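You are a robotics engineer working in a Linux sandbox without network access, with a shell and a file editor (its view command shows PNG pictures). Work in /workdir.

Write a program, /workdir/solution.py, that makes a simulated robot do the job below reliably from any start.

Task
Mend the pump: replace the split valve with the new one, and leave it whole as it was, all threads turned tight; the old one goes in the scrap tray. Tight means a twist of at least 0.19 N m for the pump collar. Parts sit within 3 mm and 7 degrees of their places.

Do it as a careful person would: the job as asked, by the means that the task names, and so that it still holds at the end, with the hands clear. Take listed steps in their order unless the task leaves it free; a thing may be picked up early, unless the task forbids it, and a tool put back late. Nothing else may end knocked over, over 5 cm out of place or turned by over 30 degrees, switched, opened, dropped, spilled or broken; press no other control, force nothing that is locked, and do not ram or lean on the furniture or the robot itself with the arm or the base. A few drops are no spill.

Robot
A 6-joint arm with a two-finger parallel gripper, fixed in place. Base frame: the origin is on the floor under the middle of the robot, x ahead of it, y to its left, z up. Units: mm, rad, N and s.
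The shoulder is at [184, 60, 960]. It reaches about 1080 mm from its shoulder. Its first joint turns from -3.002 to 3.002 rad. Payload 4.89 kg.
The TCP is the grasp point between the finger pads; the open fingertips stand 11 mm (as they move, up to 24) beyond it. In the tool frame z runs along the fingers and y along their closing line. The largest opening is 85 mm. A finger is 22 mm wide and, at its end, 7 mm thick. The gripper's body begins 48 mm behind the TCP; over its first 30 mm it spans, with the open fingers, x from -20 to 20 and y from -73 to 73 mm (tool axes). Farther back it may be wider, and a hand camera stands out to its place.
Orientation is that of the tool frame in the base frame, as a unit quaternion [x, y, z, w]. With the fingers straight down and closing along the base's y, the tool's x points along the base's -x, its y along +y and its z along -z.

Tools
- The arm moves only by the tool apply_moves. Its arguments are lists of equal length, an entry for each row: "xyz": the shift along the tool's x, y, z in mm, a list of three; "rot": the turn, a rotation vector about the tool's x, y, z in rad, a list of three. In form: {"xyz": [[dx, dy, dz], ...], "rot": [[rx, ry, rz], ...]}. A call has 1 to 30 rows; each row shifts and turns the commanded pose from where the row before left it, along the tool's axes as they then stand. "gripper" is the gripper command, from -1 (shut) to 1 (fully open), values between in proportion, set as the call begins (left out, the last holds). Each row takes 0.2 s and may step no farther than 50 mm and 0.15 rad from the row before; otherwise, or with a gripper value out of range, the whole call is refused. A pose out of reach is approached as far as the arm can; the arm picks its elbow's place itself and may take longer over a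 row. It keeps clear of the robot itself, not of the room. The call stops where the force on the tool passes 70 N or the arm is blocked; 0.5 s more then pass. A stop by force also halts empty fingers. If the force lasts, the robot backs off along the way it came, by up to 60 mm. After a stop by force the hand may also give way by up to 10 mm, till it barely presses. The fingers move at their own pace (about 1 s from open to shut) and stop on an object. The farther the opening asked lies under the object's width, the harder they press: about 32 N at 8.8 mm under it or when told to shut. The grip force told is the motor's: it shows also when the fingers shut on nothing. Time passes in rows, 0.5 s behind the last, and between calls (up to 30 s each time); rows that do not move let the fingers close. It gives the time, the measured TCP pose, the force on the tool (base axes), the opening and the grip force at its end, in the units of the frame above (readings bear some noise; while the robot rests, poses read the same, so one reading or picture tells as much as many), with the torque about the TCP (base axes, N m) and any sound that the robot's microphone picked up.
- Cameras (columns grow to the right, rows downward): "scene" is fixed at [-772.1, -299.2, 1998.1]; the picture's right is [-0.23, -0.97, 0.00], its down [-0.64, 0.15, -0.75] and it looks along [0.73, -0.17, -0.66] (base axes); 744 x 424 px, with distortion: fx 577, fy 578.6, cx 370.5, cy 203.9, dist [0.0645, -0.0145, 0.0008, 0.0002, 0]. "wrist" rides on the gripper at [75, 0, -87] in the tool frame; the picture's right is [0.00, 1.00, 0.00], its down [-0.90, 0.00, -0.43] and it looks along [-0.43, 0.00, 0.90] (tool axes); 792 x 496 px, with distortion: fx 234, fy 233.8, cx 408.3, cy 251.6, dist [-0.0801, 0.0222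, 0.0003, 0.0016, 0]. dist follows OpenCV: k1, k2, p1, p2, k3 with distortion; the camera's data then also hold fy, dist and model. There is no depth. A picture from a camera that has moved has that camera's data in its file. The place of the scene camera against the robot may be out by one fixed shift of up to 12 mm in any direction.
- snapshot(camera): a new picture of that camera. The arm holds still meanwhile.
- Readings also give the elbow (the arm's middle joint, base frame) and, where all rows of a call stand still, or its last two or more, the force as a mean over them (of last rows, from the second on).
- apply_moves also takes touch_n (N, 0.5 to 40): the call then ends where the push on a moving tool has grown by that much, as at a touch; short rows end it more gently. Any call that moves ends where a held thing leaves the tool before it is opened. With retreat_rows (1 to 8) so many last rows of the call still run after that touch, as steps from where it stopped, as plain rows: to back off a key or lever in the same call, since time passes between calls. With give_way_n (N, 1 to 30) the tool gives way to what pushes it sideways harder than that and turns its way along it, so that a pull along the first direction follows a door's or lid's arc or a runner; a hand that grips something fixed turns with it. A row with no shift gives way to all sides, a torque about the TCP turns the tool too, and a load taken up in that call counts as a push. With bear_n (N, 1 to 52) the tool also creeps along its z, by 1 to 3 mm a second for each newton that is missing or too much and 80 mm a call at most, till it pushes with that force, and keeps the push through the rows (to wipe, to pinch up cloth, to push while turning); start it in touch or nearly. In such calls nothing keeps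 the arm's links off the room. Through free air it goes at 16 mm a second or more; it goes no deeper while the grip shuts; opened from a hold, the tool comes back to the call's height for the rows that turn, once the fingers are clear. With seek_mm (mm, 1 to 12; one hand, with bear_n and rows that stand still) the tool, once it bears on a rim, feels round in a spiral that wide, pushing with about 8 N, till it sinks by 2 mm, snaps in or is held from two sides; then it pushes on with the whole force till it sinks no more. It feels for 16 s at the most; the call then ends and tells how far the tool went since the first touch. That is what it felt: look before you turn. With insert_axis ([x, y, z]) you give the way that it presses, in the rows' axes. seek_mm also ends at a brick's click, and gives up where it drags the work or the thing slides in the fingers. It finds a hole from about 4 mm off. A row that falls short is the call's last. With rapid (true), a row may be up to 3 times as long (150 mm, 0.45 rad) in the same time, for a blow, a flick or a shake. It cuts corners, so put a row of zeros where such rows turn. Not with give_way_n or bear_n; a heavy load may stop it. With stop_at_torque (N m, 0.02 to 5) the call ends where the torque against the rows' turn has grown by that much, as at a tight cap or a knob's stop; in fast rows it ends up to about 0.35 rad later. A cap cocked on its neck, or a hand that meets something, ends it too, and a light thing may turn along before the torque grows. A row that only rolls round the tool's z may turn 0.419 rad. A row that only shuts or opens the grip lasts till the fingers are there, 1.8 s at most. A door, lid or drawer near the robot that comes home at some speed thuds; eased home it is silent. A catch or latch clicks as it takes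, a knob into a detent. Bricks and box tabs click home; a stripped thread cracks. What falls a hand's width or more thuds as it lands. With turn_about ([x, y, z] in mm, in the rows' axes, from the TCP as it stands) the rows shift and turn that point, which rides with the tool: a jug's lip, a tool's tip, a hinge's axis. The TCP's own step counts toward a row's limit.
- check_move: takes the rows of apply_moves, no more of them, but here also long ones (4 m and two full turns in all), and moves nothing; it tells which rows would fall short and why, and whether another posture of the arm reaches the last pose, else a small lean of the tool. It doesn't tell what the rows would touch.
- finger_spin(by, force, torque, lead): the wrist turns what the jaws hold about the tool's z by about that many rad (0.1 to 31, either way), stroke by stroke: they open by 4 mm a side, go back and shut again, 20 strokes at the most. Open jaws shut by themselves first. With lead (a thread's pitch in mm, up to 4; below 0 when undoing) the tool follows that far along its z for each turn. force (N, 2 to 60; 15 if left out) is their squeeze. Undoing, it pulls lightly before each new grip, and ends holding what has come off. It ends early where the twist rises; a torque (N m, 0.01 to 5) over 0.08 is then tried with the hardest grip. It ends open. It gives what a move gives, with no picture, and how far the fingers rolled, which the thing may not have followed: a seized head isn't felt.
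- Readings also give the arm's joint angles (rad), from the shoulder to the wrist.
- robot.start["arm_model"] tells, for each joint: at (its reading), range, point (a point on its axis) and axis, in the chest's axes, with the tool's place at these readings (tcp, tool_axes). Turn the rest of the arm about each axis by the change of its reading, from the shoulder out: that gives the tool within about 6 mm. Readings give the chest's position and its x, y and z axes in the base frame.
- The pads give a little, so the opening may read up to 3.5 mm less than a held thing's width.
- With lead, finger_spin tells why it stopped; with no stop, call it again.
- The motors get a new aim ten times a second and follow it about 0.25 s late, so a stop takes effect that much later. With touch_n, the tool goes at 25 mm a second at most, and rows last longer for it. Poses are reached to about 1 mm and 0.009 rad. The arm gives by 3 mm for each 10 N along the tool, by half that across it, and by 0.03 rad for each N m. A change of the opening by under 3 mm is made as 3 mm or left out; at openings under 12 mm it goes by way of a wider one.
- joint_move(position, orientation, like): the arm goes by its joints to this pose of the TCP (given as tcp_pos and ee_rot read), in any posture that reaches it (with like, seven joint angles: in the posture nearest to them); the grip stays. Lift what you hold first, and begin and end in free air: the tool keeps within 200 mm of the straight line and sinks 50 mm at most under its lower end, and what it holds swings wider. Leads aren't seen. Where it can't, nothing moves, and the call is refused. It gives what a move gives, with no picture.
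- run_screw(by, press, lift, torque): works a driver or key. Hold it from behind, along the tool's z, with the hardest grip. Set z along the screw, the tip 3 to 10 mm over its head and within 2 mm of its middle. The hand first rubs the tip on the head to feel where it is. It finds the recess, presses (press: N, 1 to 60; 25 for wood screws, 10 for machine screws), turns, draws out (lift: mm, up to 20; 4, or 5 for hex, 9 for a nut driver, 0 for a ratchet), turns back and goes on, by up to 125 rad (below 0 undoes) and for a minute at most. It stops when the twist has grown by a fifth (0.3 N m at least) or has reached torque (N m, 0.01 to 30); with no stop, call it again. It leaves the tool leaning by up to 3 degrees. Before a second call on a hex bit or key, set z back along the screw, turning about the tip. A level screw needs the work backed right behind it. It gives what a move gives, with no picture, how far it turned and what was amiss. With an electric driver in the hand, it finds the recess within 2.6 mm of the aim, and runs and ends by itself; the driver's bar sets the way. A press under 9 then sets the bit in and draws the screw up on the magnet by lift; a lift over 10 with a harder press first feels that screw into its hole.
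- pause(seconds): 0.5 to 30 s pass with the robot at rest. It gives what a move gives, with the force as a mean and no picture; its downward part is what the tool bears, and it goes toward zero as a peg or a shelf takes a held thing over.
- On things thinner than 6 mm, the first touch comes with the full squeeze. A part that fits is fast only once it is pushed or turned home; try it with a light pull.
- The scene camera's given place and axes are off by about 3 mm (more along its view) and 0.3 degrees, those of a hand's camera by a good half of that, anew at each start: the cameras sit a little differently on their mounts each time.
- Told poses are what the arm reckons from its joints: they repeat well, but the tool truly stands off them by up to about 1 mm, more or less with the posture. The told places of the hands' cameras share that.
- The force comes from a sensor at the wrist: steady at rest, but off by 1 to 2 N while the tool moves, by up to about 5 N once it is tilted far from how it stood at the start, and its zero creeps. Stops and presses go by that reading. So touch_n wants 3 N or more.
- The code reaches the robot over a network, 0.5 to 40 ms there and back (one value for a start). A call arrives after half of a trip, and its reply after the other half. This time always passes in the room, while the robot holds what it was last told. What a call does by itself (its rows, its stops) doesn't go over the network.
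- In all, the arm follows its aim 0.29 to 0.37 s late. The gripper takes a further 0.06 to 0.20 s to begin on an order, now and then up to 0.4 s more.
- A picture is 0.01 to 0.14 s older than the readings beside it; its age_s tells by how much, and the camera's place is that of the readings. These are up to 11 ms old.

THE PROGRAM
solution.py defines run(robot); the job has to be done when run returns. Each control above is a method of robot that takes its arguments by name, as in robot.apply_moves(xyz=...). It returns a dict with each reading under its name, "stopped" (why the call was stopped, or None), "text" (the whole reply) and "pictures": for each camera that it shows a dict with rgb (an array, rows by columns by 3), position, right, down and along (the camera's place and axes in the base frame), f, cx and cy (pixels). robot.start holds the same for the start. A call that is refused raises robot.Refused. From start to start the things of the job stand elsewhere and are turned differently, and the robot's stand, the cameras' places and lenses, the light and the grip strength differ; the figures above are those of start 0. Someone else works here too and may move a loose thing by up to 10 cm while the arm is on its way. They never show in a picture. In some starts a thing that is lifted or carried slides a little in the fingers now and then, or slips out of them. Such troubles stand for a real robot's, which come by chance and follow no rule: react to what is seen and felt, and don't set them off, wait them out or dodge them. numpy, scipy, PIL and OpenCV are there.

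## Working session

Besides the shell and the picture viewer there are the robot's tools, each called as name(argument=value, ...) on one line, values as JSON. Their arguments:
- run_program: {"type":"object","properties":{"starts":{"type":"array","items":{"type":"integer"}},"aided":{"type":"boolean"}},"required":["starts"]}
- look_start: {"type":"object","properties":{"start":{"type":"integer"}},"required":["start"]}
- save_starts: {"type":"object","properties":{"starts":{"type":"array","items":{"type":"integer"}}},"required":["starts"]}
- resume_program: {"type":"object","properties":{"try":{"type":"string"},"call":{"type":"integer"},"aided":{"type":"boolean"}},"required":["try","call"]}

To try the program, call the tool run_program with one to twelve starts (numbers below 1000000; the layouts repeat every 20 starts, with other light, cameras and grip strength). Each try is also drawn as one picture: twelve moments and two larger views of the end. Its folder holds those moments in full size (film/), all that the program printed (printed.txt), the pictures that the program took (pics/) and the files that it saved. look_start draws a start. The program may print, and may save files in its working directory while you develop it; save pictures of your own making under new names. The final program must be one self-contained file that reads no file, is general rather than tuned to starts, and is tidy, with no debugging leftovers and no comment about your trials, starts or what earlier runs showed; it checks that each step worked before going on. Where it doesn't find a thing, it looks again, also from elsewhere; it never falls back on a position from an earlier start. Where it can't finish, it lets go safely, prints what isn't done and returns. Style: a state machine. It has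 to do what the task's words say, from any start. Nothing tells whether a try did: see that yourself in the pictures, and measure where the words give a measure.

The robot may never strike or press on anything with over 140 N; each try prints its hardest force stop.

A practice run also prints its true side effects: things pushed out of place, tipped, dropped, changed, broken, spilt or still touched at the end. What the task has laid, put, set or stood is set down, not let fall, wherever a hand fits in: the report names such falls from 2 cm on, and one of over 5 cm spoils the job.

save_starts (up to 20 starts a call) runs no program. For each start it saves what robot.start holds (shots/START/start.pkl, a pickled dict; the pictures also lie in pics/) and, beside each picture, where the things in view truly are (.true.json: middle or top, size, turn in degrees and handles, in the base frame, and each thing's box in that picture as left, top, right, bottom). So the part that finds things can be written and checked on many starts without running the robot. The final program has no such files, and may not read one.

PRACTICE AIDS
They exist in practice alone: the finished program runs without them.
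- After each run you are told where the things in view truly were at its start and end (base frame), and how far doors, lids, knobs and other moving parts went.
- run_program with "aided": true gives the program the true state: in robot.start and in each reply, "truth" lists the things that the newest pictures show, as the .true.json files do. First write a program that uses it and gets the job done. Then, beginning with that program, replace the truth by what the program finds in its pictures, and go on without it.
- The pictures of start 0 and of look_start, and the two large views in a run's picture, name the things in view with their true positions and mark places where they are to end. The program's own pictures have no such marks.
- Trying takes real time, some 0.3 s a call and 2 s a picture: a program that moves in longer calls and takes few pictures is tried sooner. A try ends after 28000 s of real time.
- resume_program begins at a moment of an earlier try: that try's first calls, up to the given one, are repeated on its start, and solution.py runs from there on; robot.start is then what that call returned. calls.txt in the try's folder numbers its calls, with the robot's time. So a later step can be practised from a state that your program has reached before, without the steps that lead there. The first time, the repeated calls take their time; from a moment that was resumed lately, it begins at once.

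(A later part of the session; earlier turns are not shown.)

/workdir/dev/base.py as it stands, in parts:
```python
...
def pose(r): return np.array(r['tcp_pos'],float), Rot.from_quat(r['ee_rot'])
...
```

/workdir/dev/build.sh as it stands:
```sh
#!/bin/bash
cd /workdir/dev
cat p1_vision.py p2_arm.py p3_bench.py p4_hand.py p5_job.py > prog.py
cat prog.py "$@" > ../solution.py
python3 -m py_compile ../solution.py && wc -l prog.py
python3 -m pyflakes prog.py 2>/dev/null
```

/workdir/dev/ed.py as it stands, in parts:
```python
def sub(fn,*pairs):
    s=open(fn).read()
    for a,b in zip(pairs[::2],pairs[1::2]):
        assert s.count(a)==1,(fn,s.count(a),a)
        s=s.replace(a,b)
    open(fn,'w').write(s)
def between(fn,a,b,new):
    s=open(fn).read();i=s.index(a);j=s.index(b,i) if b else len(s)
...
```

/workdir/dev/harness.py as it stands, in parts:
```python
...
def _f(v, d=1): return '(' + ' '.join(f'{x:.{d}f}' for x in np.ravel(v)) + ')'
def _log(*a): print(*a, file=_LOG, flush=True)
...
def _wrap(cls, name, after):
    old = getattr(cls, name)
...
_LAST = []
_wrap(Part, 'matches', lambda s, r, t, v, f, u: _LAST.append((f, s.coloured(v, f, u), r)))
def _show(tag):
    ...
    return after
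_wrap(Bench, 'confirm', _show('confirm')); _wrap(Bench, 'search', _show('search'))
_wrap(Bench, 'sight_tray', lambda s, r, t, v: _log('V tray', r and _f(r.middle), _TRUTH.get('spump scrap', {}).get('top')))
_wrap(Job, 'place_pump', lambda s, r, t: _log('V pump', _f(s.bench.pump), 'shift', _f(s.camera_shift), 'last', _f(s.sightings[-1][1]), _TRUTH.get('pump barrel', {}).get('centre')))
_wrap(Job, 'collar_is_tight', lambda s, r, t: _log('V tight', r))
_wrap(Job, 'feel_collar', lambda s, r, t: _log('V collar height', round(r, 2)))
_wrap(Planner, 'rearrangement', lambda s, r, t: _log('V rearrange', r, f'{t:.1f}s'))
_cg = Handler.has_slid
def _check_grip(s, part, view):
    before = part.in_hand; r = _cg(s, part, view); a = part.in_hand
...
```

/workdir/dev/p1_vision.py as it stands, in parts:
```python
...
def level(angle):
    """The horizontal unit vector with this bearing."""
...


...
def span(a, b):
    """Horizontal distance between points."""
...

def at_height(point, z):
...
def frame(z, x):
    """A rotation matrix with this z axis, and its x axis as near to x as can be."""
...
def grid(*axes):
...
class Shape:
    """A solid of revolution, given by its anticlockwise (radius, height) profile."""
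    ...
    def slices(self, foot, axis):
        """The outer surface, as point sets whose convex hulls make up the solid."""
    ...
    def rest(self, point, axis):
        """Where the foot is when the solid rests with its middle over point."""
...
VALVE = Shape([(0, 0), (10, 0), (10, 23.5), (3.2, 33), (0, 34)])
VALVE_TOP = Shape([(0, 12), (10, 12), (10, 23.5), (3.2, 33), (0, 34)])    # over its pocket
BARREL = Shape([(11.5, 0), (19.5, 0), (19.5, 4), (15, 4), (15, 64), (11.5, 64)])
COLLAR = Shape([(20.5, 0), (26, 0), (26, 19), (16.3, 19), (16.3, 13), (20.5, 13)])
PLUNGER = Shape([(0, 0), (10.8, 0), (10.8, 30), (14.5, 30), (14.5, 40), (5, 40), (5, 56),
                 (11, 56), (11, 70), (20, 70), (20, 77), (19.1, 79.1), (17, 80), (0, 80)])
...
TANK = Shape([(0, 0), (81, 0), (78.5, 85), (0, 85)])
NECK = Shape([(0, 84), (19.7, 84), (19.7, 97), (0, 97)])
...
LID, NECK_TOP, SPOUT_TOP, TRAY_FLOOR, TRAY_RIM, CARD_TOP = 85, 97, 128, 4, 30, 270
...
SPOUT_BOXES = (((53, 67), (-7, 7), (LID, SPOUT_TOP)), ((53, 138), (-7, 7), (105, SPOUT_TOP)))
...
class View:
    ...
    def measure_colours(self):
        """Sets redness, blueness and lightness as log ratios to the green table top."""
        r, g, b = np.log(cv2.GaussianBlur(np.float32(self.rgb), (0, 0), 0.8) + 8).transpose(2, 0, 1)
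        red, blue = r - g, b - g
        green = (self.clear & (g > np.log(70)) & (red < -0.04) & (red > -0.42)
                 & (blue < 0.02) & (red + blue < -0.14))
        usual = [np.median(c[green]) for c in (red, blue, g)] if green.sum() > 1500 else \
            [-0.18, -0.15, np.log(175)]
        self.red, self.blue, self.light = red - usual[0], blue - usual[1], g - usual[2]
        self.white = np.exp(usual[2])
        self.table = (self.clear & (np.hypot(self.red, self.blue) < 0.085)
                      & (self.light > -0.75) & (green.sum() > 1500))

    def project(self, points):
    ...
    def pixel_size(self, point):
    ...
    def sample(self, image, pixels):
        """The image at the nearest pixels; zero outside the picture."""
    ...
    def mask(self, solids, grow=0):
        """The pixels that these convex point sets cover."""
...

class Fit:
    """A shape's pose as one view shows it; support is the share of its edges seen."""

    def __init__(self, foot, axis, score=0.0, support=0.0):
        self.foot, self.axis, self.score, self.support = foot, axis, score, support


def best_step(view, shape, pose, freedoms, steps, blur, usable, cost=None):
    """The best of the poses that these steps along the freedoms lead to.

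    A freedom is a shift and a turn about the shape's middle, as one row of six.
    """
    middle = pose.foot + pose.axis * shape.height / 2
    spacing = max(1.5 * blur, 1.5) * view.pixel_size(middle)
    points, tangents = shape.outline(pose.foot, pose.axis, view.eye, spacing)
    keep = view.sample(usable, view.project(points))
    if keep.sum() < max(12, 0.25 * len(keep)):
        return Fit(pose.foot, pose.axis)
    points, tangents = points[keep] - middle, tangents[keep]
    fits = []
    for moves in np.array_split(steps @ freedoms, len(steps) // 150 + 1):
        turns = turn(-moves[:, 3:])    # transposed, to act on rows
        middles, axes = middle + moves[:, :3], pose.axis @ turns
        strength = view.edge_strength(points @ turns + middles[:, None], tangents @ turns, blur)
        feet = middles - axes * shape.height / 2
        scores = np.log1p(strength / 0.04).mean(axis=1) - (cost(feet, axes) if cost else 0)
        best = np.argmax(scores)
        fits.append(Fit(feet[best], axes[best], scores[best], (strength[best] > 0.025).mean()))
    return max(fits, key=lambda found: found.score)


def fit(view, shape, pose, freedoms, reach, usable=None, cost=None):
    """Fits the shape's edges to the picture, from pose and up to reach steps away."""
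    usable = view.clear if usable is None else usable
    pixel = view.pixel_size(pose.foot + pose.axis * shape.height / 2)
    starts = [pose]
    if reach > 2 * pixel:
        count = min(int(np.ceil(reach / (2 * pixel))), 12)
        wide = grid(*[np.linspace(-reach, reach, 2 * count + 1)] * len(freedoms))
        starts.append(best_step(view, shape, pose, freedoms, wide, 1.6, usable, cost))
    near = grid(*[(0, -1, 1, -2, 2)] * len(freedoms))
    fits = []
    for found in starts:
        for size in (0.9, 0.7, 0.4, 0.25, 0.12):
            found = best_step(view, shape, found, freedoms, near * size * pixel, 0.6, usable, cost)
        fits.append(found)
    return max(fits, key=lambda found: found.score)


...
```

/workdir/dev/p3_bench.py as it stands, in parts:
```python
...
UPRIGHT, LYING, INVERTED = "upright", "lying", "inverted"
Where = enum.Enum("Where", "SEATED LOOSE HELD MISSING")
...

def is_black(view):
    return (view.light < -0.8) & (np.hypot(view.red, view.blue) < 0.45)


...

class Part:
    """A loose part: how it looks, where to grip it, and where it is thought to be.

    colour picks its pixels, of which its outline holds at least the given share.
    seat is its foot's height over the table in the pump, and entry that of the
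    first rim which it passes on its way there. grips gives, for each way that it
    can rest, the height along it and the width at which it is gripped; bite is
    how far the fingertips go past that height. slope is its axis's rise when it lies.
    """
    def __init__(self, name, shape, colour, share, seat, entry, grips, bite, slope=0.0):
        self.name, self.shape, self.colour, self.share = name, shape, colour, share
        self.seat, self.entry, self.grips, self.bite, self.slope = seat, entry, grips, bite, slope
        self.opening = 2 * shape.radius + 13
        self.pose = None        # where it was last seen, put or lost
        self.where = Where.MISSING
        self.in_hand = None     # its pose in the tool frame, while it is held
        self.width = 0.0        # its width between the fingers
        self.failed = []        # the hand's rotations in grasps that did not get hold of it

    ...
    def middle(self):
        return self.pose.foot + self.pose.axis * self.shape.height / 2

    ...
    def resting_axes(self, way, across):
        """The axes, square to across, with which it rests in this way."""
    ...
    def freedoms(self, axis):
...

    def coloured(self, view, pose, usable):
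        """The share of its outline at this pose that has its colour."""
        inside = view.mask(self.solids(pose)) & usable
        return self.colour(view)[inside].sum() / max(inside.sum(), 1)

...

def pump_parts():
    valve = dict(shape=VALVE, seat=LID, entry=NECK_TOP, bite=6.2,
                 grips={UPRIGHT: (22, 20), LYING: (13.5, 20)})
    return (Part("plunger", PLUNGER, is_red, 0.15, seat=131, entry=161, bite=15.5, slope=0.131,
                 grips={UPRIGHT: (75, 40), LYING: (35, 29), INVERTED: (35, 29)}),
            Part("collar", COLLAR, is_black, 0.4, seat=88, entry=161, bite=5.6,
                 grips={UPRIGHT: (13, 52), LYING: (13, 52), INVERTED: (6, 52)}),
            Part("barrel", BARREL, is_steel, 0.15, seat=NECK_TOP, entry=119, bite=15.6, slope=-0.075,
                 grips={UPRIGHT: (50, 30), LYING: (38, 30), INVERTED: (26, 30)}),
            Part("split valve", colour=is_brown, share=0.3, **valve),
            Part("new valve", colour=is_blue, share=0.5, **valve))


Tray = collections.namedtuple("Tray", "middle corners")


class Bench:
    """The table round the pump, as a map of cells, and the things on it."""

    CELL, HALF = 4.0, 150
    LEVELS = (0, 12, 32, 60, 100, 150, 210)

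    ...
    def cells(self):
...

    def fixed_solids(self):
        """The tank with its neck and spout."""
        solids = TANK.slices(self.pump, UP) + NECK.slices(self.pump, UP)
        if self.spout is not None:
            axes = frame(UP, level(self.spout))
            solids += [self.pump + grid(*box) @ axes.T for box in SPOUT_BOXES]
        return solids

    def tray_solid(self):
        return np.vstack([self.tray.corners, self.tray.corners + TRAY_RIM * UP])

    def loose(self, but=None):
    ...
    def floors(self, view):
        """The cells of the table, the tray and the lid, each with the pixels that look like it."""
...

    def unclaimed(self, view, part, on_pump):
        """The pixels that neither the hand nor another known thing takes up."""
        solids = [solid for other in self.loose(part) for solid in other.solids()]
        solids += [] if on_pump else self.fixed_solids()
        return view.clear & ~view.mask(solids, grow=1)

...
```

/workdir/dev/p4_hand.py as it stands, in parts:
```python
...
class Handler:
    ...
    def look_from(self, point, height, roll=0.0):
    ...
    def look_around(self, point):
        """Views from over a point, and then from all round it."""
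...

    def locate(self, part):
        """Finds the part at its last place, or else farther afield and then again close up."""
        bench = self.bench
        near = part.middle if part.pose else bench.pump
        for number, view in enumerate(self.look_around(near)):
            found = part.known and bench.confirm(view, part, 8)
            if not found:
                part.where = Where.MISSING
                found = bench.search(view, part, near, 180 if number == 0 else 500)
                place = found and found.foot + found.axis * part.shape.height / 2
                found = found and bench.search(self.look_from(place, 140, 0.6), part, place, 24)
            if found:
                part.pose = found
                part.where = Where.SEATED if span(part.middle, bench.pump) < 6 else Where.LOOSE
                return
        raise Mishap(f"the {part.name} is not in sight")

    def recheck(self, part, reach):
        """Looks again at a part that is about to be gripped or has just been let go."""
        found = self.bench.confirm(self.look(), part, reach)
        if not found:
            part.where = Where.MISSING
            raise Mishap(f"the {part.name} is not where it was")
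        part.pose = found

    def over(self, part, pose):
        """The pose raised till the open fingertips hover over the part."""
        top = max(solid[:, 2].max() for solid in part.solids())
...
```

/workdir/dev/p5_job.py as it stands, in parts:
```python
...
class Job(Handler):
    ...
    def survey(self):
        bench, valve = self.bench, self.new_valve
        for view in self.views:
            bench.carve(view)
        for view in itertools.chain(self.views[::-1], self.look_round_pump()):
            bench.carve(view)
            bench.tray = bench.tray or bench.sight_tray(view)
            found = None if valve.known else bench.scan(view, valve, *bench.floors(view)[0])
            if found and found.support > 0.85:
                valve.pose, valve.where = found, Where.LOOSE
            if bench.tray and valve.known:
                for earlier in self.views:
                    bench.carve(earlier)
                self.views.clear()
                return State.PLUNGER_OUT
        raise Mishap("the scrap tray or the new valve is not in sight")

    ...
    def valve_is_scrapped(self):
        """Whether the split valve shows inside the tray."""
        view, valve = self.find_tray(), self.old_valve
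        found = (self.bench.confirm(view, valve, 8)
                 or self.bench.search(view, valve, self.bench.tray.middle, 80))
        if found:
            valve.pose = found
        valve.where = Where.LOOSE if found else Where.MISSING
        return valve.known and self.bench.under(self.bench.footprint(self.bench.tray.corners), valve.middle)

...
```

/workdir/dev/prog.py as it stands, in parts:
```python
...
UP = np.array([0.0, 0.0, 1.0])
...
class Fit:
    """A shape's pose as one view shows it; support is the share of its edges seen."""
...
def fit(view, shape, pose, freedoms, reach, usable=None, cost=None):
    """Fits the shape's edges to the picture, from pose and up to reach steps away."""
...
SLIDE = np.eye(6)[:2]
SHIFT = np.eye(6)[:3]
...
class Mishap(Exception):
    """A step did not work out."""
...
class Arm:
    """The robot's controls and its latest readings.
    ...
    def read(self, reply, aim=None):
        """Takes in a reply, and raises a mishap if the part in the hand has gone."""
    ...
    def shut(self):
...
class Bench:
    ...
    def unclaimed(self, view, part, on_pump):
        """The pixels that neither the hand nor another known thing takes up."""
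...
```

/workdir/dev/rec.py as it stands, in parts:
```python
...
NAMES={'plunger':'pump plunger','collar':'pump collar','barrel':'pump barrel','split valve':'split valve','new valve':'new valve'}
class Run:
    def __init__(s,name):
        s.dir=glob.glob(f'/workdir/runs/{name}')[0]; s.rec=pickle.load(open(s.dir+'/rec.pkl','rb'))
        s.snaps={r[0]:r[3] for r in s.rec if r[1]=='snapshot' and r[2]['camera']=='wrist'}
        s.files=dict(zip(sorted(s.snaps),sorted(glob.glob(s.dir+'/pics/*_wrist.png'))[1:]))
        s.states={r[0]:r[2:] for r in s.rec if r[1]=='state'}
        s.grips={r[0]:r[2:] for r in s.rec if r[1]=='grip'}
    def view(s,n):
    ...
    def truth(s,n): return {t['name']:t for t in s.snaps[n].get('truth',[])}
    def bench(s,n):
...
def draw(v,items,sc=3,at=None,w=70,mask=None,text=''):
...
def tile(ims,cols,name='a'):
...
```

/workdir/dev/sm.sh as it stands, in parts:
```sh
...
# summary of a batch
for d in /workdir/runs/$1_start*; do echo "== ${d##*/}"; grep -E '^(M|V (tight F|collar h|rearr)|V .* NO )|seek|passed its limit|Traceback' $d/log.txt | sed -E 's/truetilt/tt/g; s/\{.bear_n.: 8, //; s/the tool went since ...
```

```bash
cd /workdir/dev; grep -E '^[VMS]' ../runs/018_start16/log.txt | sed -n '/@208/,/COLLAR_ON/p' | cut -c1-150; cat > t1.py <<'E'
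exec(open('rec.py').read())
ims=[];r=Run('018_start16')
for n in (122,126,128,134,140,156):
    v=r.view(n);b,ps=r.bench(n);p=ps['barrel'];seat=Fit(b.pump+p.seat*UP,UP);u=b.unclaimed(v,p,True)
    f=fit(v,p.shape,seat,2*SHIFT[2:],4,u);g=fit(v,p.shape,f,SLIDE,1,u);h=fit(v,p.shape,seat,SLIDE,1,u)
    print(n,np.round(g.foot-seat.foot,1),round(g.score,2),round(g.support,2),'| flat',np.round(h.foot-seat.foot,1),round(h.score,2),round(h.support,2))
    ims.append(draw(v,[(p.shape,seat)],sc=3,at=seat.foot+32*UP,w=75,mask=u,text=f'{n}'))
tile(ims,3)
E
python3 t1.py
```

```text
V search @208 barrel OK (520.3 -544.3 834.2) ax(0.00 0.00 1.00) sc1.49 su0.83 col1.00 err(1.3 -0.3 -2.8) truetilt 0 0.1s
V search @211 barrel OK (519.1 -544.0 833.1) ax(0.00 0.00 1.00) sc1.09 su0.72 col0.82 err(0.1 -0.0 -3.9) truetilt 0 0.1s
V grip @220 barrel was (0.1 0.0 57.8) d (0.0 0.0 0.0) dtilt (0.0) prior err(-0.1 0.6 -4.2) truetilt 0 now err(-0.1 0.6 -4.2) truetilt 0
V confirm @224 barrel OK (519.6 -544.6 837.3) ax(0.00 0.00 1.00) sc1.13 su0.79 col0.76 err(-0.4 0.4 0.3) truetilt 0 0.1s
S COLLAR_ON
122 [-0.4 -0.7 -4.2] 1.14 0.7 | flat [-1.   0.9  0. ] 1.04 0.66
126 [-0.2 -0.3 -3.8] 1.12 0.71 | flat [-0.8  1.   0. ] 1.09 0.77
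128 [-1.   1.4 -5.7] 0.75 0.53 | flat [-0.7  1.7  0. ] 0.83 0.61
134 [-1.1  0.  -3.4] 1.13 0.72 | flat [-0.9  1.3  0. ] 1.06 0.7
140 [-0.9  0.  -3.2] 1.11 0.71 | flat [-0.9  1.4  0. ] 1.06 0.68
156 [-1.7  1.8 -8.9] 1.68 0.85 | flat [-3.4  0.9  0. ] 1.54 0.78
```

View /workdir/pics/a.png

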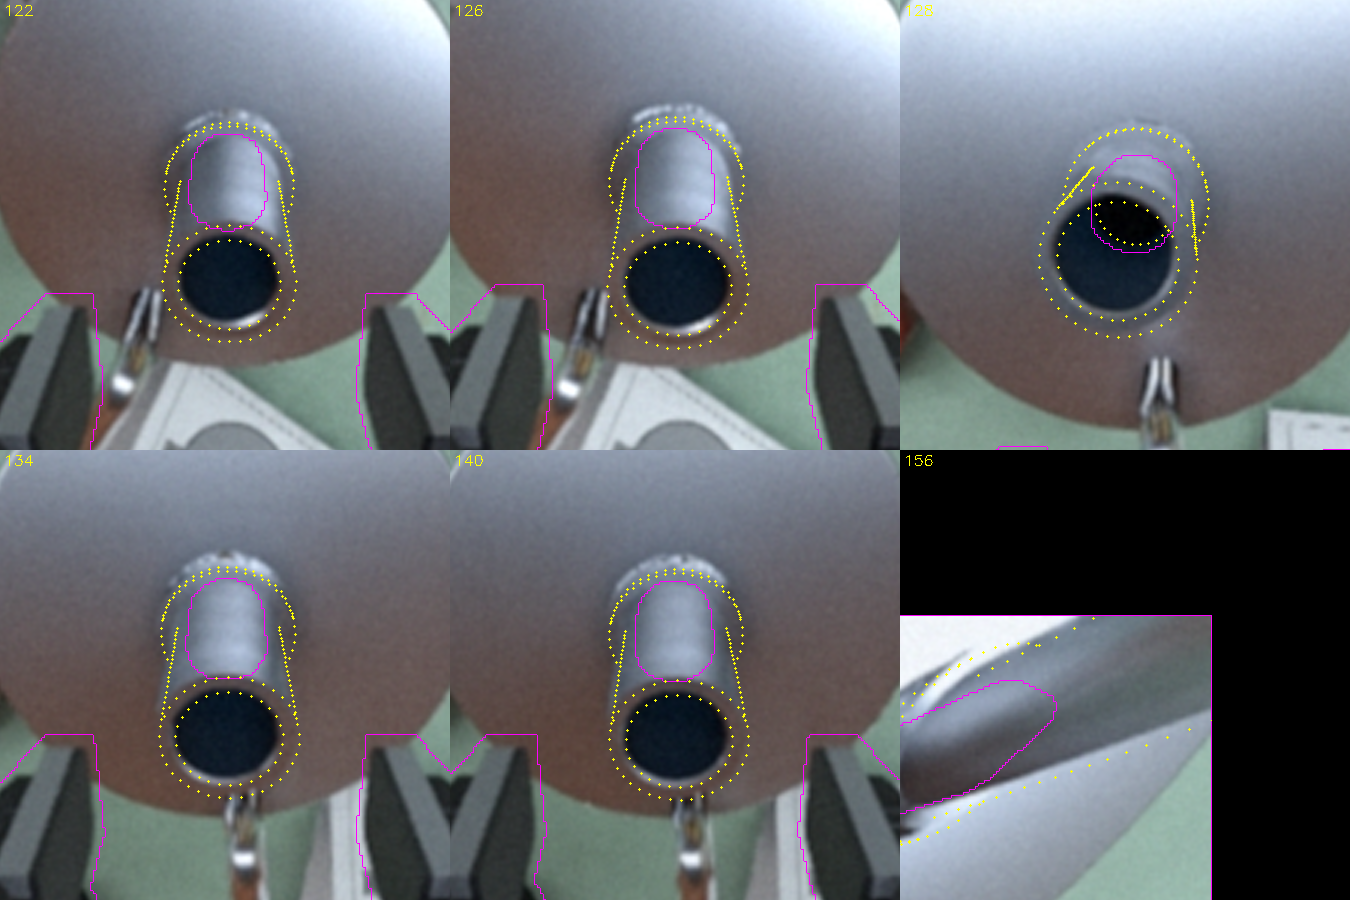

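```bash
cd /workdir/dev; cat > stats.py <<'E'
import re,sys,glob,collections,numpy as np
D=collections.defaultdict(list)
for pat in sys.argv[1:]:
  for f in glob.glob(f'/workdir/runs/{pat}/log.txt'):
    for l in open(f):
        m=re.match(r'V (\w+) @(\d+) (.*?) (OK|NO) \((\S+) (\S+) (\S+)\) ax\((\S+) (\S+) (\S+)\) sc(\S+) su(\S+) col(\S+)( err\((\S+) (\S+) (\S+)\))?',l)
        if not m: continue
        g=m.groups();e=np.linalg.norm([float(x) for x in g[14:17]]) if g[13] else 0
        if e>6: continue
        way='up' if float(g[9])>.7 else 'inv' if float(g[9])<-.7 else 'lie'
        D[(g[2],way,'seat' if float(g[6])>800 else 'table')].append((float(g[10]),float(g[11]),float(g[12]),e))
for k,v in sorted(D.items()):
    v=np.array(v);print(k,len(v),'sc',np.sort(v[:,0])[:3],'su',np.sort(v[:,1])[:3],'col',np.sort(v[:,2])[:3],'err %.1f'%v[:,3].max())
E
python3 stats.py '01[6-8]*'
```

```text
('barrel', 'lie', 'table') 9 sc [1.17 1.2  1.22] su [0.71 0.74 0.79] col [0.7  0.71 0.71] err 1.8
('barrel', 'up', 'seat') 28 sc [1.02 1.09 1.13] su [0.63 0.69 0.7 ] col [0.56 0.69 0.7 ] err 3.9
('barrel', 'up', 'table') 89 sc [1.47 1.48 1.48] su [0.77 0.84 0.84] col [0.4  0.52 0.52] err 3.4
('collar', 'up', 'table') 73 sc [1.46 1.55 1.58] su [0.78 0.82 0.82] col [0.63 0.63 0.65] err 2.7
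('new valve', 'up', 'seat') 17 sc [1.74 1.75 1.8 ] su [0.91 1.   1.  ] col [0.78 0.78 0.79] err 3.6
('new valve', 'up', 'table') 56 sc [1.92 1.96 1.99] su [1. 1. 1.] col [0.73 0.74 0.75] err 2.2
('plunger', 'up', 'seat') 17 sc [2.15 2.21 2.26] su [0.98 0.98 0.98] col [0.92 0.92 0.92] err 2.0
('plunger', 'up', 'table') 70 sc [1.76 1.78 1.84] su [0.83 0.86 0.87] col [0.71 0.73 0.73] err 4.7
('split valve', 'up', 'table') 35 sc [1.67 1.71 1.77] su [1. 1. 1.] col [0.6  0.6  0.63] err 2.5
```

```bash
cd /workdir/dev; cat > e9.py <<'E'
from ed import *
sub('p1_vision.py','''COLLAR = Shape(''','''BARREL_MOUTH = Shape([(0, 63.9), (11.5, 63.9), (11.5, 64), (0, 64)])
COLLAR = Shape(''','''class Fit:
    """A shape's pose as one view shows it; support is the share of its edges seen."""

    def __init__(self, foot, axis, score=0.0, support=0.0):
        self.foot, self.axis, self.score, self.support = foot, axis, score, support
''','''class Fit:
    """A shape's pose as one view shows it; support is the share of its edges seen."""

    def __init__(self, foot, axis, score=0.0, support=0.0):
        self.foot, self.axis, self.score, self.support = foot, axis, score, support

    def middle(self, shape):
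        return self.foot + self.axis * shape.height / 2
''','middle = pose.foot + pose.axis * shape.height / 2','middle = pose.middle(shape)',
'view.pixel_size(pose.foot + pose.axis * shape.height / 2)','view.pixel_size(pose.middle(shape))')
between('p3_bench.py','class Part:','        self.opening = 2','''class Looks(collections.namedtuple("Looks", "shape colour share")):
    """A shape, a test for its colour, and the least share of its pixels that pass it."""

    def coloured(self, view, pose, usable):
        inside = view.mask(self.shape.slices(pose.foot, pose.axis)) & usable
        return self.colour(view)[inside].sum() / max(inside.sum(), 1)

    def matches(self, view, found, usable):
        return (found.support > 0.62 and found.score > 1.0
                and self.coloured(view, found, usable) > self.share)


class Part:
    """A loose part: how it looks, where to grip it, and where it is thought to be.

    crown is what shows of it in the pump, where that differs from its looks. seat
    is its foot's height over the table there, and entry that of the first rim
    which it passes on its way in. grips gives, for each way that it can rest, the
    height along it and the width at which it is gripped; bite is how far the
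    fingertips go past that height. slope is its axis's rise when it lies.
    """

    def __init__(self, name, looks, crown=None, *, seat, entry, grips, bite, slope=0.0):
        self.name, self.looks, self.crown, self.shape = name, looks, crown or looks, looks.shape
        self.seat, self.entry, self.grips, self.bite, self.slope = seat, entry, grips, bite, slope
''')
sub('p3_bench.py','self.opening = 2 * shape.radius + 13','self.opening = 2 * self.shape.radius + 13',
'return self.pose.foot + self.pose.axis * self.shape.height / 2','return self.pose.middle(self.shape)')
between('p3_bench.py','''
    def coloured(self, view, pose, usable):
        """The share''','Tray = ','''

def pump_parts():
    def valve(name, colour, share):
        return Part(name, Looks(VALVE, colour, share), Looks(VALVE_TOP, colour, share),
                    seat=LID, entry=NECK_TOP, bite=6.2, grips={UPRIGHT: (22, 20), LYING: (13.5, 20)})

    return (Part("plunger", Looks(PLUNGER, is_red, 0.15),
                 seat=131, entry=161, bite=15.5, slope=0.131,
                 grips={UPRIGHT: (75, 40), LYING: (35, 29), INVERTED: (35, 29)}),
            Part("collar", Looks(COLLAR, is_black, 0.4),
                 seat=88, entry=161, bite=5.6,
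                 grips={UPRIGHT: (13, 52), LYING: (13, 52), INVERTED: (6, 52)}),
            Part("barrel", Looks(BARREL, is_steel, 0.15), Looks(BARREL_MOUTH, is_dark, 0.6),
                 seat=NECK_TOP, entry=119, bite=15.6, slope=-0.075,
                 grips={UPRIGHT: (50, 30), LYING: (38, 30), INVERTED: (26, 30)}),
            valve("split valve", is_brown, 0.3),
            valve("new valve", is_blue, 0.5))


''')
sub('p3_bench.py','''def is_black(view):
    return (view.light < -0.8) & (np.hypot(view.red, view.blue) < 0.45)
''','''def is_dark(view):
    return view.light < -0.8


def is_black(view):
    return is_dark(view) & (np.hypot(view.red, view.blue) < 0.45)
''')
between('p3_bench.py','    def fixed_solids(','    def tray_solid','''    def spout_solids(self):
        boxes = () if self.spout is None else SPOUT_BOXES
        return [self.pump + grid(*box) @ frame(UP, level(self.spout)).T for box in boxes]

    def fixed_solids(self):
        """The tank with its neck and spout."""
        return TANK.slices(self.pump, UP) + NECK.slices(self.pump, UP) + self.spout_solids()

''')
between('p3_bench.py','    def unclaimed(',None,'''    def unclaimed(self, view, part, on_lid):
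        """The pixels that neither the hand nor another known thing takes up."""
        solids = [solid for other in self.loose(part) for solid in other.solids()]
        solids += self.spout_solids() if on_lid else self.fixed_solids()
        return view.clear & ~view.mask(solids, grow=1)

    def confirm(self, view, part, reach):
        """The part's fit within reach of where it is thought to be, or None."""
        if part.seated:
            return self.sight_seated(view, part)
        usable = self.unclaimed(view, part, part.middle[2] > self.pump[2] + LID)
        found = fit(view, part.shape, part.pose, part.freedoms(part.pose.axis), reach, usable)
        return found if part.looks.matches(view, found, usable) else None

    def sight_seated(self, view, part):
        """The part's pose on its seat in the pump, or None if it does not show there."""
        seat, shape = self.pump + part.seat * UP, part.crown.shape
        found = fit(view, shape, Fit(seat, UP), 2 * SHIFT[2:], 4)
        found = fit(view, shape, found, SLIDE, 1)
        rise = found.foot[2] - seat[2]
        if span(found.foot, seat) < 3.5 and -7 < rise < 9 and part.crown.matches(view, found, view.clear):
            return Fit(seat + max(rise, 0) * UP, UP)
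        return None

    def search(self, view, part, near, radius):
        """Yields the part's likely poses within radius of near: on its seat, then on a floor."""
        seated = span(near, self.pump) < radius and self.sight_seated(view, part)
        if seated:
            yield seated
        for floor, backdrop in self.floors(view):
            floor = floor[span(floor, near) < radius]
            if len(floor):
                yield from self.scan(view, part, floor, backdrop)

    def scan(self, view, part, floor, backdrop):
        """Yields the fits of the part, in any attitude, where its colour shows over these cells."""
        shape = part.shape
        usable = self.unclaimed(view, part, floor[0, 2] > self.pump[2] + TRAY_RIM)
        window = (int(35 / view.pixel_size(at_height(view.tcp, floor[0, 2]))) | 1,) * 2
        density = cv2.blur((part.looks.colour(view) & usable).astype(np.float32), window)
        axes = [axis for way in part.grips for angle in np.arange(12 if way == LYING else 1)
                for axis in part.resting_axes(way, level(angle * np.pi / 12))]
        rough = []
        for axis in axes:
            feet = shape.rest(floor, axis)
            feet = feet[view.sample(density, view.project(feet + axis * part.grips[UPRIGHT][0])) > 0.1]
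            tiles = np.round(feet[:, :2] / 56) @ [1, 1000]
            for group in (feet[tiles == tile] for tile in np.unique(tiles)):
                start = Fit(group.mean(axis=0), axis)
                rough.append(best_step(view, shape, start, SLIDE, (group - start.foot)[:, :2], 2.0, usable))
        rough.sort(key=lambda found: -found.score)
        fits = [fit(view, shape, pose, part.freedoms(pose.axis), 5, usable) for pose in rough[:16]]
        for found in sorted(fits, key=lambda found: -found.score * found.support):
            solids = part.solids(found)
            ring = view.mask(solids, grow=7) & ~view.mask(solids, grow=2) & usable
            if part.looks.matches(view, found, usable) and backdrop[ring].sum() > 0.5 * ring.sum():
                yield found
''')
between('p4_hand.py','    def locate(','    def recheck(','''    def locate(self, part):
        """Finds the part at its last place, or else farther afield and then again close up."""
        bench, decoys = self.bench, []
        near = part.middle if part.pose else bench.pump
        for number, view in enumerate(self.look_around(near)):
            found = part.known and bench.confirm(view, part, 8)
            if not found:
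                part.where = Where.MISSING
                found = self.follow_up(part, bench.search(view, part, near, 500 if number else 180), decoys)
            if found:
                part.pose = found
                part.where = Where.SEATED if span(part.middle, bench.pump) < 6 else Where.LOOSE
                return
        raise Mishap(f"the {part.name} is not in sight")

    def follow_up(self, part, guesses, decoys):
        """Looks closely at each guess until one is the part; the others are noted as decoys."""
        for guess in guesses:
            place = guess.middle(part.shape)
            if all(span(place, decoy) > 30 for decoy in decoys):
                found = next(self.bench.search(self.look_from(place, 140, 0.6), part, place, 24), None)
                if found:
                    return found
                decoys.append(place)
        return None

''')
sub('p5_job.py','None if valve.known else bench.scan(view, valve, *bench.floors(view)[0])','not valve.known and next(bench.scan(view, valve, *bench.floors(view)[0]), None)',
'or self.bench.search(view, valve, self.bench.tray.middle, 80))','or next(self.bench.search(view, valve, self.bench.tray.middle, 80), None))')
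sub('harness.py',"_wrap(Part, 'matches'","_wrap(Looks, 'matches'","_wrap(Bench, 'confirm', _show('confirm')); _wrap(Bench, 'search', _show('search'))",
'''_wrap(Bench, 'confirm', _show('confirm'))
_se = Bench.search
def _search(s, view, part, *a):
    t = _tm.process_time(); _LAST.clear()
    for f in _se(s, view, part, *a):
        _show('search')(s, f, _tm.process_time() - t, view, part); yield f; t = _tm.process_time()
    _show('search')(s, None, _tm.process_time() - t, view, part)
Bench.search = _search''')
E
python3 e9.py; ./build.sh harness.py
cat > st.py <<'E'
exec(open('rec.py').read())
L=[];_m=Looks.matches
def m(s,v,f,u): L.append((f,s.coloured(v,f,u)));return _m(s,v,f,u)
Looks.matches=m
res=collections.defaultdict(list)
for pat in sys.argv[1:]:
  for d in sorted(glob.glob('/workdir/runs/'+pat)):
    if not glob.glob(d+'/rec.pkl'): continue
    r=Run(d.split('/')[-1])
    for n in sorted(r.states):
        if n in r.grips: continue
        b,ps=r.bench(n);T=r.truth(n)
        if span(np.array(r.snaps[n]['tcp_pos']),b.pump)>200 or not T: continue
        v=r.view(n)
        for pn in ('barrel','collar'):
            t=T.get(NAMES[pn]);p=ps[pn]
            if ps['plunger'].seated and pn=='barrel': continue
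            true=bool(t) and span(np.array(t['centre']),b.pump)<4 and abs(t['centre'][2]-740-p.seat-p.shape.height/2)<8
            L.clear();f=b.sight_seated(v,p);near=span(v.tcp,b.pump)<20
            if not true and not t and p.seated: continue
            res[pn,true,bool(f),near].append((d[-10:],n,)+((round(L[-1][0].score,2),round(L[-1][0].support,2),round(L[-1][1],2),np.round(L[-1][0].foot-b.pump-p.seat*UP,1).tolist()) if L else (0,0,0,0)))
for k,v in sorted(res.items()):
    print(k,len(v));v.sort(key=lambda e:e[2]*(1 if k[1] else -1));print('   ',str(v[:4]).replace('np.float64','').replace('np.float32',''))
    if k[1] and k[2]: print('   col',np.sort([e[4] for e in v])[:4],'z',np.sort([e[5][2] for e in v])[[0,1,-2,-1]])
E
python3 st.py '018*' '017*' '016_start[234]' 016_start12
```

```text
1551 prog.py
('barrel', np.False_, False, np.False_) 67
    [('16_start12', 110, (1.1), (0.54), (0.12), [-2.3, -0.4, 4.9]), ('16_start12', 127, (1.09), (0.58), (0.12), [-3.3, -1.1, 5.6]), ('18_start16', 80, (1.08), (0.65), (0.09), [-1.4, -3.2, 1.0]), ('16_start12', 78, (0.93), (0.44), (0.0), [0.7, -0.3, 3.1])]
('barrel', np.False_, False, np.True_) 16
    [('018_start6', 104, (0.59), (0.27), (0.07), [1.3, -1.7, -3.1]), ('017_start8', 103, (0.54), (0.23), (0.04), [-2.1, -0.7, -1.1]), ('018_start0', 102, (0.51), (0.28), (0.0), [2.7, 1.7, 4.6]), ('18_start14', 100, (0.51), (0.32), (0.43), [1.0, -1.4, 0.4])]
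('barrel', np.True_, False, np.False_) 10
    [('018_start0', 48, 0.0, 0.0, (0.0), [0.0, 0.0, 0.0]), ('018_start0', 124, 0.0, 0.0, (0.0), [0.0, 0.0, 0.0]), ('018_start0', 128, 0.0, 0.0, (0.0), [0.0, 0.0, 0.0]), ('018_start0', 131, 0.0, 0.0, (0.0), [0.0, 0.0, 0.0])]
('barrel', np.True_, True, np.False_) 11
    [('18_start16', 137, (2.44), (1.0), (0.94), [-1.7, 1.4, 0.5]), ('18_start16', 174, (2.5), (1.0), (0.93), [-1.7, 1.2, 0.2]), ('18_start16', 205, (2.56), (1.0), (0.95), [-0.9, 1.7, 0.5]), ('18_start16', 208, (2.58), (1.0), (0.9), [0.5, 0.1, -1.9])]
   col [0.75 0.85 0.9  0.9 ] z [-4.5 -3.8  0.8  1.4]
('barrel', np.True_, True, np.True_) 26
    [('016_start2', 140, (2.44), (1.0), (0.97), [0.3, 0.1, 0.4]), ('18_start16', 224, (2.58), (1.0), (0.97), [-0.5, -0.6, -1.0]), ('018_start5', 121, (2.58), (1.0), (0.97), [-0.4, -0.6, -0.2]), ('017_start8', 126, (2.61), (1.0), (0.97), [0.6, 0.2, -0.5])]
   col [0.95 0.96 0.96 0.96] z [-3.4 -3.1  1.   1. ]
('collar', np.False_, False, np.False_) 88
    [('16_start12', 81, (0.8), (0.45), (0.16), [-2.4, 1.5, -0.9]), ('16_start12', 110, (0.63), (0.41), (0.1), [2.5, -1.0, -4.6]), ('18_start14', 83, (0.61), (0.4), (0.19), [0.3, -0.4, 5.3]), ('18_start14', 104, (0.61), (0.38), (0.08), [2.6, -2.1, -3.5])]
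('collar', np.False_, False, np.True_) 42
    [('016_start3', 104, (0.64), (0.49), (0.48), [1.2, 2.3, 2.2]), ('018_start7', 125, (0.62), (0.43), (0.16), [-0.8, -0.7, 0.3]), ('18_start11', 126, (0.61), (0.45), (0.16), [1.0, 0.3, -1.4]), ('018_start5', 121, (0.6), (0.4), (0.16), [-0.4, -0.5, 1.2])]
('collar', np.True_, False, np.False_) 1
    [('016_start2', 203, 0.0, 0.0, (1.0), [0.0, 0.0, 0.0])]
('collar', np.True_, False, np.True_) 13
    [('018_start0', 175, 0, 0, 0, 0), ('18_start14', 176, 0, 0, 0, 0), ('18_start15', 178, 0, 0, 0, 0), ('18_start16', 282, 0, 0, 0, 0)]
('collar', np.True_, True, np.False_) 2
    [('18_start16', 279, (1.32), (0.65), (0.77), [0.1, 1.2, 1.4]), ('16_start12', 236, (1.34), (0.73), (0.62), [-2.3, 0.0, -0.3])]
   col [0.62 0.77] z [-0.3  1.4 -0.3  1.4]
('collar', np.True_, True, np.True_) 19
    [('017_start8', 176, (1.22), (0.69), (0.57), [-1.0, 2.0, 1.4]), ('016_start2', 200, (1.22), (0.7), (0.61), [-0.7, -0.3, -1.7]), ('18_start16', 276, (1.25), (0.69), (0.53), [-0.5, 0.0, -0.6]), ('016_start3', 218, (1.28), (0.68), (0.62), [-0.3, 0.0, 0.1])]
   col [0.53 0.54 0.56 0.56] z [-5.8 -5.1  1.7  3.6]
```

```bash
cd /workdir/dev; cat > drops.py <<'E'


# ======== development: let go of parts in mid-carry to practise the recovery ========
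import random as _rd
_DROPS = collections.Counter(); _RNG = _rd.Random()
_P = {'plunger': 0.45, 'collar': 0.45, 'barrel': 0.15, 'split valve': 0.6, 'new valve': 0.7}
_fo = Arm.follow
def _follow(s, poses, step, **o):
    poses = list(poses)
    if s.held and not o and len(poses) > 6 and _DROPS[s.held.name] < 1 and sum(_DROPS.values()) < 3 and _RNG.random() < _P[s.held.name]:
        _DROPS[s.held.name] += 1
        m = _RNG.randrange(1, len(poses) - 3)
        _fo(s, poses[:m], step); part = s.held; s.held = None
        _fo(s, poses[m:m + 3], step, gripper=min(1.0, (part.width + 14) / 42.5 - 1))
        _log('M DROP', part.name, _f(s.pose.tcp)); s.held = part
        s.shut()
    return _fo(s, poses, step, **o)
Arm.follow = _follow
E
./build.sh harness.py drops.py
```

```text
1551 prog.py
```

run_program(starts=[17,18,19,1,6,14,3,9], aided=true)

```text
start 17: the program ran to its end; ended at 810 s after 367 calls; force stops 0; side effects: none; picture: runs/019_start17/film.png
truly, at the start (base frame, mm): new valve middle [600.0, -356.0, 757.0], turned -101.0 degrees; pump barrel middle [470.0, -495.0, 869.0], turned 180.0 degrees; pump plunger middle [470.0, -495.0, 904.0], turned 180.0 degrees; pump collar middle [470.0, -495.0, 838.0], turned 180.0 degrees; plunger top middle [470.0, -495.0, 939.0], turned 180.0 degrees; spump scrap top [233.0, -459.0, 744.0], turned -156.0 degrees
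truly, at the end (base frame, mm): pump barrel middle [469.0, -495.0, 869.0], turned -174.0 degrees; pump plunger middle [469.0, -495.0, 904.0], turned 130.0 degrees; pump collar middle [470.0, -495.0, 838.0], turned -76.0 degrees; plunger top middle [469.0, -495.0, 939.0], turned 130.0 degrees; split valve middle [231.0, -457.0, 761.0], turned -158.0 degrees; spump scrap top [233.0, -459.0, 744.0], turned -156.0 degrees; scrap tray middle [233.0, -459.0, 755.0], turned -156.0 degrees; plunger rest middle [740.0, -565.0, 754.0], turned 180.0 degrees; sauce pump leaflet middle [689.0, -771.0, 873.0], turned 179.0 degrees
Trying to unscrew the collar: the collar slipped out of the fingers.
Trying to put the split valve in the scrap tray: the split valve slipped out of the fingers.
Trying to fit the new valve: the new valve slipped out of the fingers.
Trying to put the collar back: the collar has slid in the fingers.
Trying to put the plunger back: the plunger slipped out of the fingers.
The pump is mended and the split valve is in the scrap tray.
calls 367 clock 810.0

start 18: the program ran to its end; ended at 1186 s after 750 calls; force stops 0; side effects: spump worn was dropped, not set down; picture: runs/019_start18/film.png
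truly, at the start (base frame, mm): new valve middle [511.0, -476.0, 757.0], turned -1.0 degrees; pump barrel middle [520.0, -595.0, 869.0], turned 180.0 degrees; pump plunger middle [520.0, -595.0, 904.0], turned 180.0 degrees; pump collar middle [520.0, -595.0, 838.0], turned 180.0 degrees; plunger top middle [520.0, -595.0, 939.0], turned 180.0 degrees; spump scrap top [304.0, -665.0, 744.0], turned 150.0 degrees
truly, at the end (base frame, mm): new valve middle [136.0, -576.0, 750.0], turned -180.0 degrees; pump barrel middle [355.0, -568.0, 772.0], turned 180.0 degrees; pump plunger middle [328.0, -486.0, 773.0], turned 165.0 degrees; pump collar middle [125.0, -756.0, 749.0], turned 153.0 degrees; plunger top middle [328.0, -486.0, 808.0], turned 165.0 degrees; split valve middle [338.0, -684.0, 754.0], turned -47.0 degrees; spump scrap top [304.0, -665.0, 744.0], turned 150.0 degrees; scrap tray middle [304.0, -665.0, 755.0], turned 150.0 degrees
Trying to put the split valve in the scrap tray: the split valve slipped out of the fingers.
Trying to fit the new valve: the new valve slipped out of the fingers.
Trying to fit the new valve: the new valve cannot be gripped from above.
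Trying to fit the new valve: the new valve cannot be gripped from above.
Trying to fit the new valve: the new valve cannot be gripped from above.
Trying to fit the new valve: the new valve cannot be gripped from above.
Trying to fit the new valve: the new valve cannot be gripped from above.
Trying to fit the new valve: the new valve cannot be gripped from above.
Trying to fit the new valve: the new valve cannot be gripped from above.
Not done: fit the new valve; put the barrel back; put the collar back; tighten the collar; put the plunger back; check the finished work.
calls 750 clock 1185.9

start 19: the program ran to its end; ended at 707 s after 313 calls; force stops 0; side effects: none; picture: runs/019_start19/film.png
truly, at the start (base frame, mm): new valve middle [799.0, -466.0, 757.0], turned -161.0 degrees; pump barrel middle [570.0, -495.0, 869.0], turned 180.0 degrees; pump plunger middle [570.0, -495.0, 904.0], turned 180.0 degrees; pump collar middle [570.0, -495.0, 838.0], turned 180.0 degrees; plunger top middle [570.0, -495.0, 939.0], turned 180.0 degrees; spump scrap top [313.0, -447.0, 744.0], turned 162.0 degrees; scrap tray middle [313.0, -447.0, 755.0], turned 162.0 degrees
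truly, at the end (base frame, mm): pump barrel middle [570.0, -495.0, 869.0], turned 139.0 degrees; pump plunger middle [569.0, -494.0, 904.0], turned 40.0 degrees; pump collar middle [570.0, -495.0, 838.0], turned -83.0 degrees; plunger top middle [569.0, -494.0, 939.0], turned 40.0 degrees; split valve middle [312.0, -443.0, 761.0], turned -61.0 degrees; spump scrap top [313.0, -447.0, 744.0], turned 162.0 degrees; scrap tray middle [313.0, -447.0, 755.0], turned 162.0 degrees; plunger rest middle [840.0, -565.0, 754.0], turned 180.0 degrees; sauce pump leaflet middle [835.0, -749.0, 873.0], turned 175.0 degrees
Trying to take the plunger out: the plunger slipped out of the fingers.
Trying to take the plunger out: the fingers missed the plunger.
Trying to unscrew the collar: the collar slipped out of the fingers.
Trying to put the split valve in the scrap tray: the split valve slipped out of the fingers.
The pump is mended and the split valve is in the scrap tray.
calls 313 clock 707.2

start 1: the program ran to its end; ended at 977 s after 443 calls; force stops 0; side effects: none; picture: runs/019_start1/film.png
truly, at the start (base frame, mm): new valve middle [632.0, -470.0, 757.0], turned -155.0 degrees; pump barrel middle [570.0, -595.0, 869.0], turned 180.0 degrees; pump plunger middle [570.0, -595.0, 904.0], turned 180.0 degrees; pump collar middle [570.0, -595.0, 838.0], turned 180.0 degrees; plunger top middle [570.0, -595.0, 939.0], turned 180.0 degrees; spump scrap top [399.0, -704.0, 744.0], turned -171.0 degrees
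truly, at the end (base frame, mm): pump barrel middle [569.0, -595.0, 869.0], turned 150.0 degrees; pump plunger middle [356.0, -528.0, 755.0], turned -126.0 degrees; pump collar middle [570.0, -595.0, 838.0], turned -180.0 degrees; plunger top middle [365.0, -562.0, 759.0], turned -126.0 degrees; split valve middle [398.0, -704.0, 761.0], turned -16.0 degrees; spump scrap top [398.0, -704.0, 744.0], turned -171.0 degrees; scrap tray middle [398.0, -704.0, 755.0], turned -171.0 degrees
Trying to put the split valve in the scrap tray: the split valve slipped out of the fingers.
Trying to fit the new valve: the new valve slipped out of the fingers.
Trying to put the barrel back: the barrel slipped out of the fingers.
Trying to put the plunger back: the plunger slipped out of the fingers.
Trying to put the plunger back: the fingers missed the plunger.
Trying to put the plunger back: the fingers missed the plunger.
Trying to put the plunger back: the fingers missed the plunger.
Trying to put the plunger back: the fingers missed the plunger.
Trying to put the plunger back: the fingers missed the plunger.
Trying to put the plunger back: the fingers missed the plunger.
Trying to put the plunger back: the fingers missed the plunger.
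Not done: put the plunger back; check the finished work.
calls 443 clock 977.3

start 6: the program ran to its end; ended at 1474 s after 888 calls; force stops 0; side effects: none; picture: runs/019_start6/film.png
truly, at the start (base frame, mm): new valve middle [549.0, 546.0, 757.0], turned -101.0 degrees; pump barrel middle [545.0, 370.0, 869.0], turned -90.0 degrees; pump plunger middle [545.0, 370.0, 904.0], turned -90.0 degrees; pump collar middle [545.0, 370.0, 838.0], turned -90.0 degrees; plunger top middle [545.0, 370.0, 939.0], turned -90.0 degrees; spump scrap top [650.0, 30.0, 744.0], turned -59.0 degrees; scrap tray middle [650.0, 30.0, 755.0], turned -59.0 degrees
truly, at the end (base frame, mm): new valve middle [549.0, 546.0, 757.0], turned -101.0 degrees; pump barrel middle [800.0, 119.0, 772.0], turned -120.0 degrees; pump plunger middle [717.0, 231.0, 773.0], turned 82.0 degrees; pump collar middle [520.0, 159.0, 749.0], turned -110.0 degrees; plunger top middle [717.0, 231.0, 808.0], turned 82.0 degrees; split valve middle [460.0, 641.0, 750.0], turned -45.0 degrees; spump scrap top [650.0, 30.0, 744.0], turned -59.0 degrees; plunger rest middle [615.0, 640.0, 754.0], turned -90.0 degrees; sauce pump leaflet middle [857.0, 693.0, 873.0], turned -77.0 degrees
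Trying to take the plunger out: the plunger slipped out of the fingers.
Trying to take the plunger out: something is in the way of the plunger.
Trying to take the plunger out: the fingers missed the plunger.
Trying to put the split valve in the scrap tray: the split valve slipped out of the fingers.
Trying to put the split valve in the scrap tray: the split valve cannot be gripped from above.
Trying to put the split valve in the scrap tray: the split valve cannot be gripped from above.
Trying to put the split valve in the scrap tray: the split valve cannot be gripped from above.
Trying to put the split valve in the scrap tray: the split valve cannot be gripped from above.
Trying to put the split valve in the scrap tray: the split valve cannot be gripped from above.
Trying to put the split valve in the scrap tray: the split valve cannot be gripped from above.
Trying to put the split valve in the scrap tray: the split valve cannot be gripped from above.
Not done: put the split valve in the scrap tray; fit the new valve; put the barrel back; put the collar back; tighten the collar; put the plunger back; check the finished work.
calls 888 clock 1473.9

start 14: the program ran to its end; ended at 181 s after 86 calls; force stops 0; side effects: none; picture: runs/019_start14/film.png
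truly, at the start (base frame, mm): new valve middle [535.0, 475.0, 757.0], turned 179.0 degrees; pump barrel middle [645.0, 570.0, 869.0], turned -90.0 degrees; pump plunger middle [645.0, 570.0, 904.0], turned -90.0 degrees; pump collar middle [645.0, 570.0, 838.0], turned -90.0 degrees; plunger top middle [645.0, 570.0, 939.0], turned -90.0 degrees; spump scrap top [756.0, 317.0, 744.0], turned -53.0 degrees
truly, at the end (base frame, mm): new valve middle [535.0, 475.0, 757.0], turned 179.0 degrees; pump barrel middle [645.0, 570.0, 869.0], turned -90.0 degrees; pump plunger middle [711.0, 479.0, 755.0], turned -67.0 degrees; pump collar middle [645.0, 570.0, 838.0], turned -90.0 degrees; plunger top middle [739.0, 499.0, 760.0], turned -67.0 degrees; spump scrap top [756.0, 317.0, 744.0], turned -53.0 degrees; scrap tray middle [756.0, 317.0, 755.0], turned -53.0 degrees; plunger rest middle [715.0, 840.0, 754.0], turned -90.0 degrees
Trying to take the plunger out: the plunger slipped out of the fingers.
Trying to take the plunger out: something is in the hand's way.
Trying to take the plunger out: something is in the hand's way.
Trying to take the plunger out: something is in the hand's way.
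Trying to take the plunger out: something is in the hand's way.
Trying to take the plunger out: something is in the hand's way.
Trying to take the plunger out: something is in the hand's way.
Trying to take the plunger out: something is in the hand's way.
Not done: take the plunger out; unscrew the collar; lift the barrel off; put the split valve in the scrap tray; fit the new valve; put the barrel back; put the collar back; tighten the collar; put the plunger back; check the finished work.
calls 86 clock 181.3

start 3: the program ran to its end; ended at 345 s after 141 calls; force stops 0; side effects: none; picture: runs/019_start3/film.png
truly, at the start (base frame, mm): pump barrel middle [647.0, -407.0, 869.0], turned -135.0 degrees; pump plunger middle [647.0, -407.0, 904.0], turned -135.0 degrees; pump collar middle [647.0, -407.0, 838.0], turned -135.0 degrees; plunger top middle [647.0, -407.0, 939.0], turned -135.0 degrees; spump scrap top [562.0, -726.0, 744.0], turned -105.0 degrees
truly, at the end (base frame, mm): pump barrel middle [647.0, -407.0, 869.0], turned -135.0 degrees; pump plunger middle [475.0, -546.0, 773.0], turned 145.0 degrees; pump collar middle [1036.0, -190.0, 766.0], turned -27.0 degrees; plunger top middle [475.0, -546.0, 808.0], turned 145.0 degrees; spump scrap top [562.0, -726.0, 744.0], turned -105.0 degrees; sauce pump leaflet middle [1069.0, -387.0, 873.0], turned -116.0 degrees; plunger rest middle [887.0, -265.0, 754.0], turned -135.0 degrees
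Trying to take the plunger out: the plunger slipped out of the fingers.
Trying to take the plunger out: the fingers missed the plunger.
Trying to unscrew the collar: the collar slipped out of the fingers.
Trying to unscrew the collar: the collar is out of reach.
Trying to unscrew the collar: the collar is out of reach.
Trying to unscrew the collar: the collar is out of reach.
Trying to unscrew the collar: the collar is out of reach.
Trying to unscrew the collar: the collar is out of reach.
Trying to unscrew the collar: the collar is out of reach.
Trying to unscrew the collar: the collar is out of reach.
Not done: unscrew the collar; lift the barrel off; put the split valve in the scrap tray; fit the new valve; put the barrel back; put the collar back; tighten the collar; put the plunger back; check the finished work.
calls 141 clock 344.5

start 9: the program ran to its end; ended at 680 s after 331 calls; force stops 0; side effects: none; picture: runs/019_start9/film.png
truly, at the start (base frame, mm): new valve middle [582.0, -372.0, 757.0], turned -95.0 degrees; pump barrel middle [520.0, -545.0, 869.0], turned 180.0 degrees; pump plunger middle [520.0, -545.0, 904.0], turned 180.0 degrees; pump collar middle [520.0, -545.0, 838.0], turned 180.0 degrees; plunger top middle [520.0, -545.0, 939.0], turned 180.0 degrees; spump scrap top [306.0, -493.0, 744.0], turned 151.0 degrees; scrap tray middle [306.0, -493.0, 755.0], turned 151.0 degrees
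truly, at the end (base frame, mm): new valve middle [582.0, -372.0, 757.0], turned -95.0 degrees; pump barrel middle [132.0, -757.0, 772.0], turned 150.0 degrees; pump plunger middle [348.0, -685.0, 773.0], turned 165.0 degrees; pump collar middle [216.0, -637.0, 749.0], turned 121.0 degrees; plunger top middle [348.0, -685.0, 808.0], turned 165.0 degrees; spump scrap top [306.0, -493.0, 744.0], turned 151.0 degrees; sauce pump leaflet middle [779.0, -801.0, 873.0], turned 167.0 degrees; plunger rest middle [790.0, -615.0, 754.0], turned 180.0 degrees
Trying to unscrew the collar: the collar slipped out of the fingers.
Trying to put the split valve in the scrap tray: the split valve slipped out of the fingers.
Trying to put the split valve in the scrap tray: the split valve is not in sight.
Trying to put the split valve in the scrap tray: the split valve is not in sight.
Trying to put the split valve in the scrap tray: the split valve is not in sight.
Trying to put the split valve in the scrap tray: the split valve is not in sight.
Trying to put the split valve in the scrap tray: the split valve is not in sight.
Trying to put the split valve in the scrap tray: the split valve is not in sight.
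Trying to put the split valve in the scrap tray: the split valve is not in sight.
Not done: put the split valve in the scrap tray; fit the new valve; put the barrel back; put the collar back; tighten the collar; put the plunger back; check the finished work.
calls 331 clock 679.7
```

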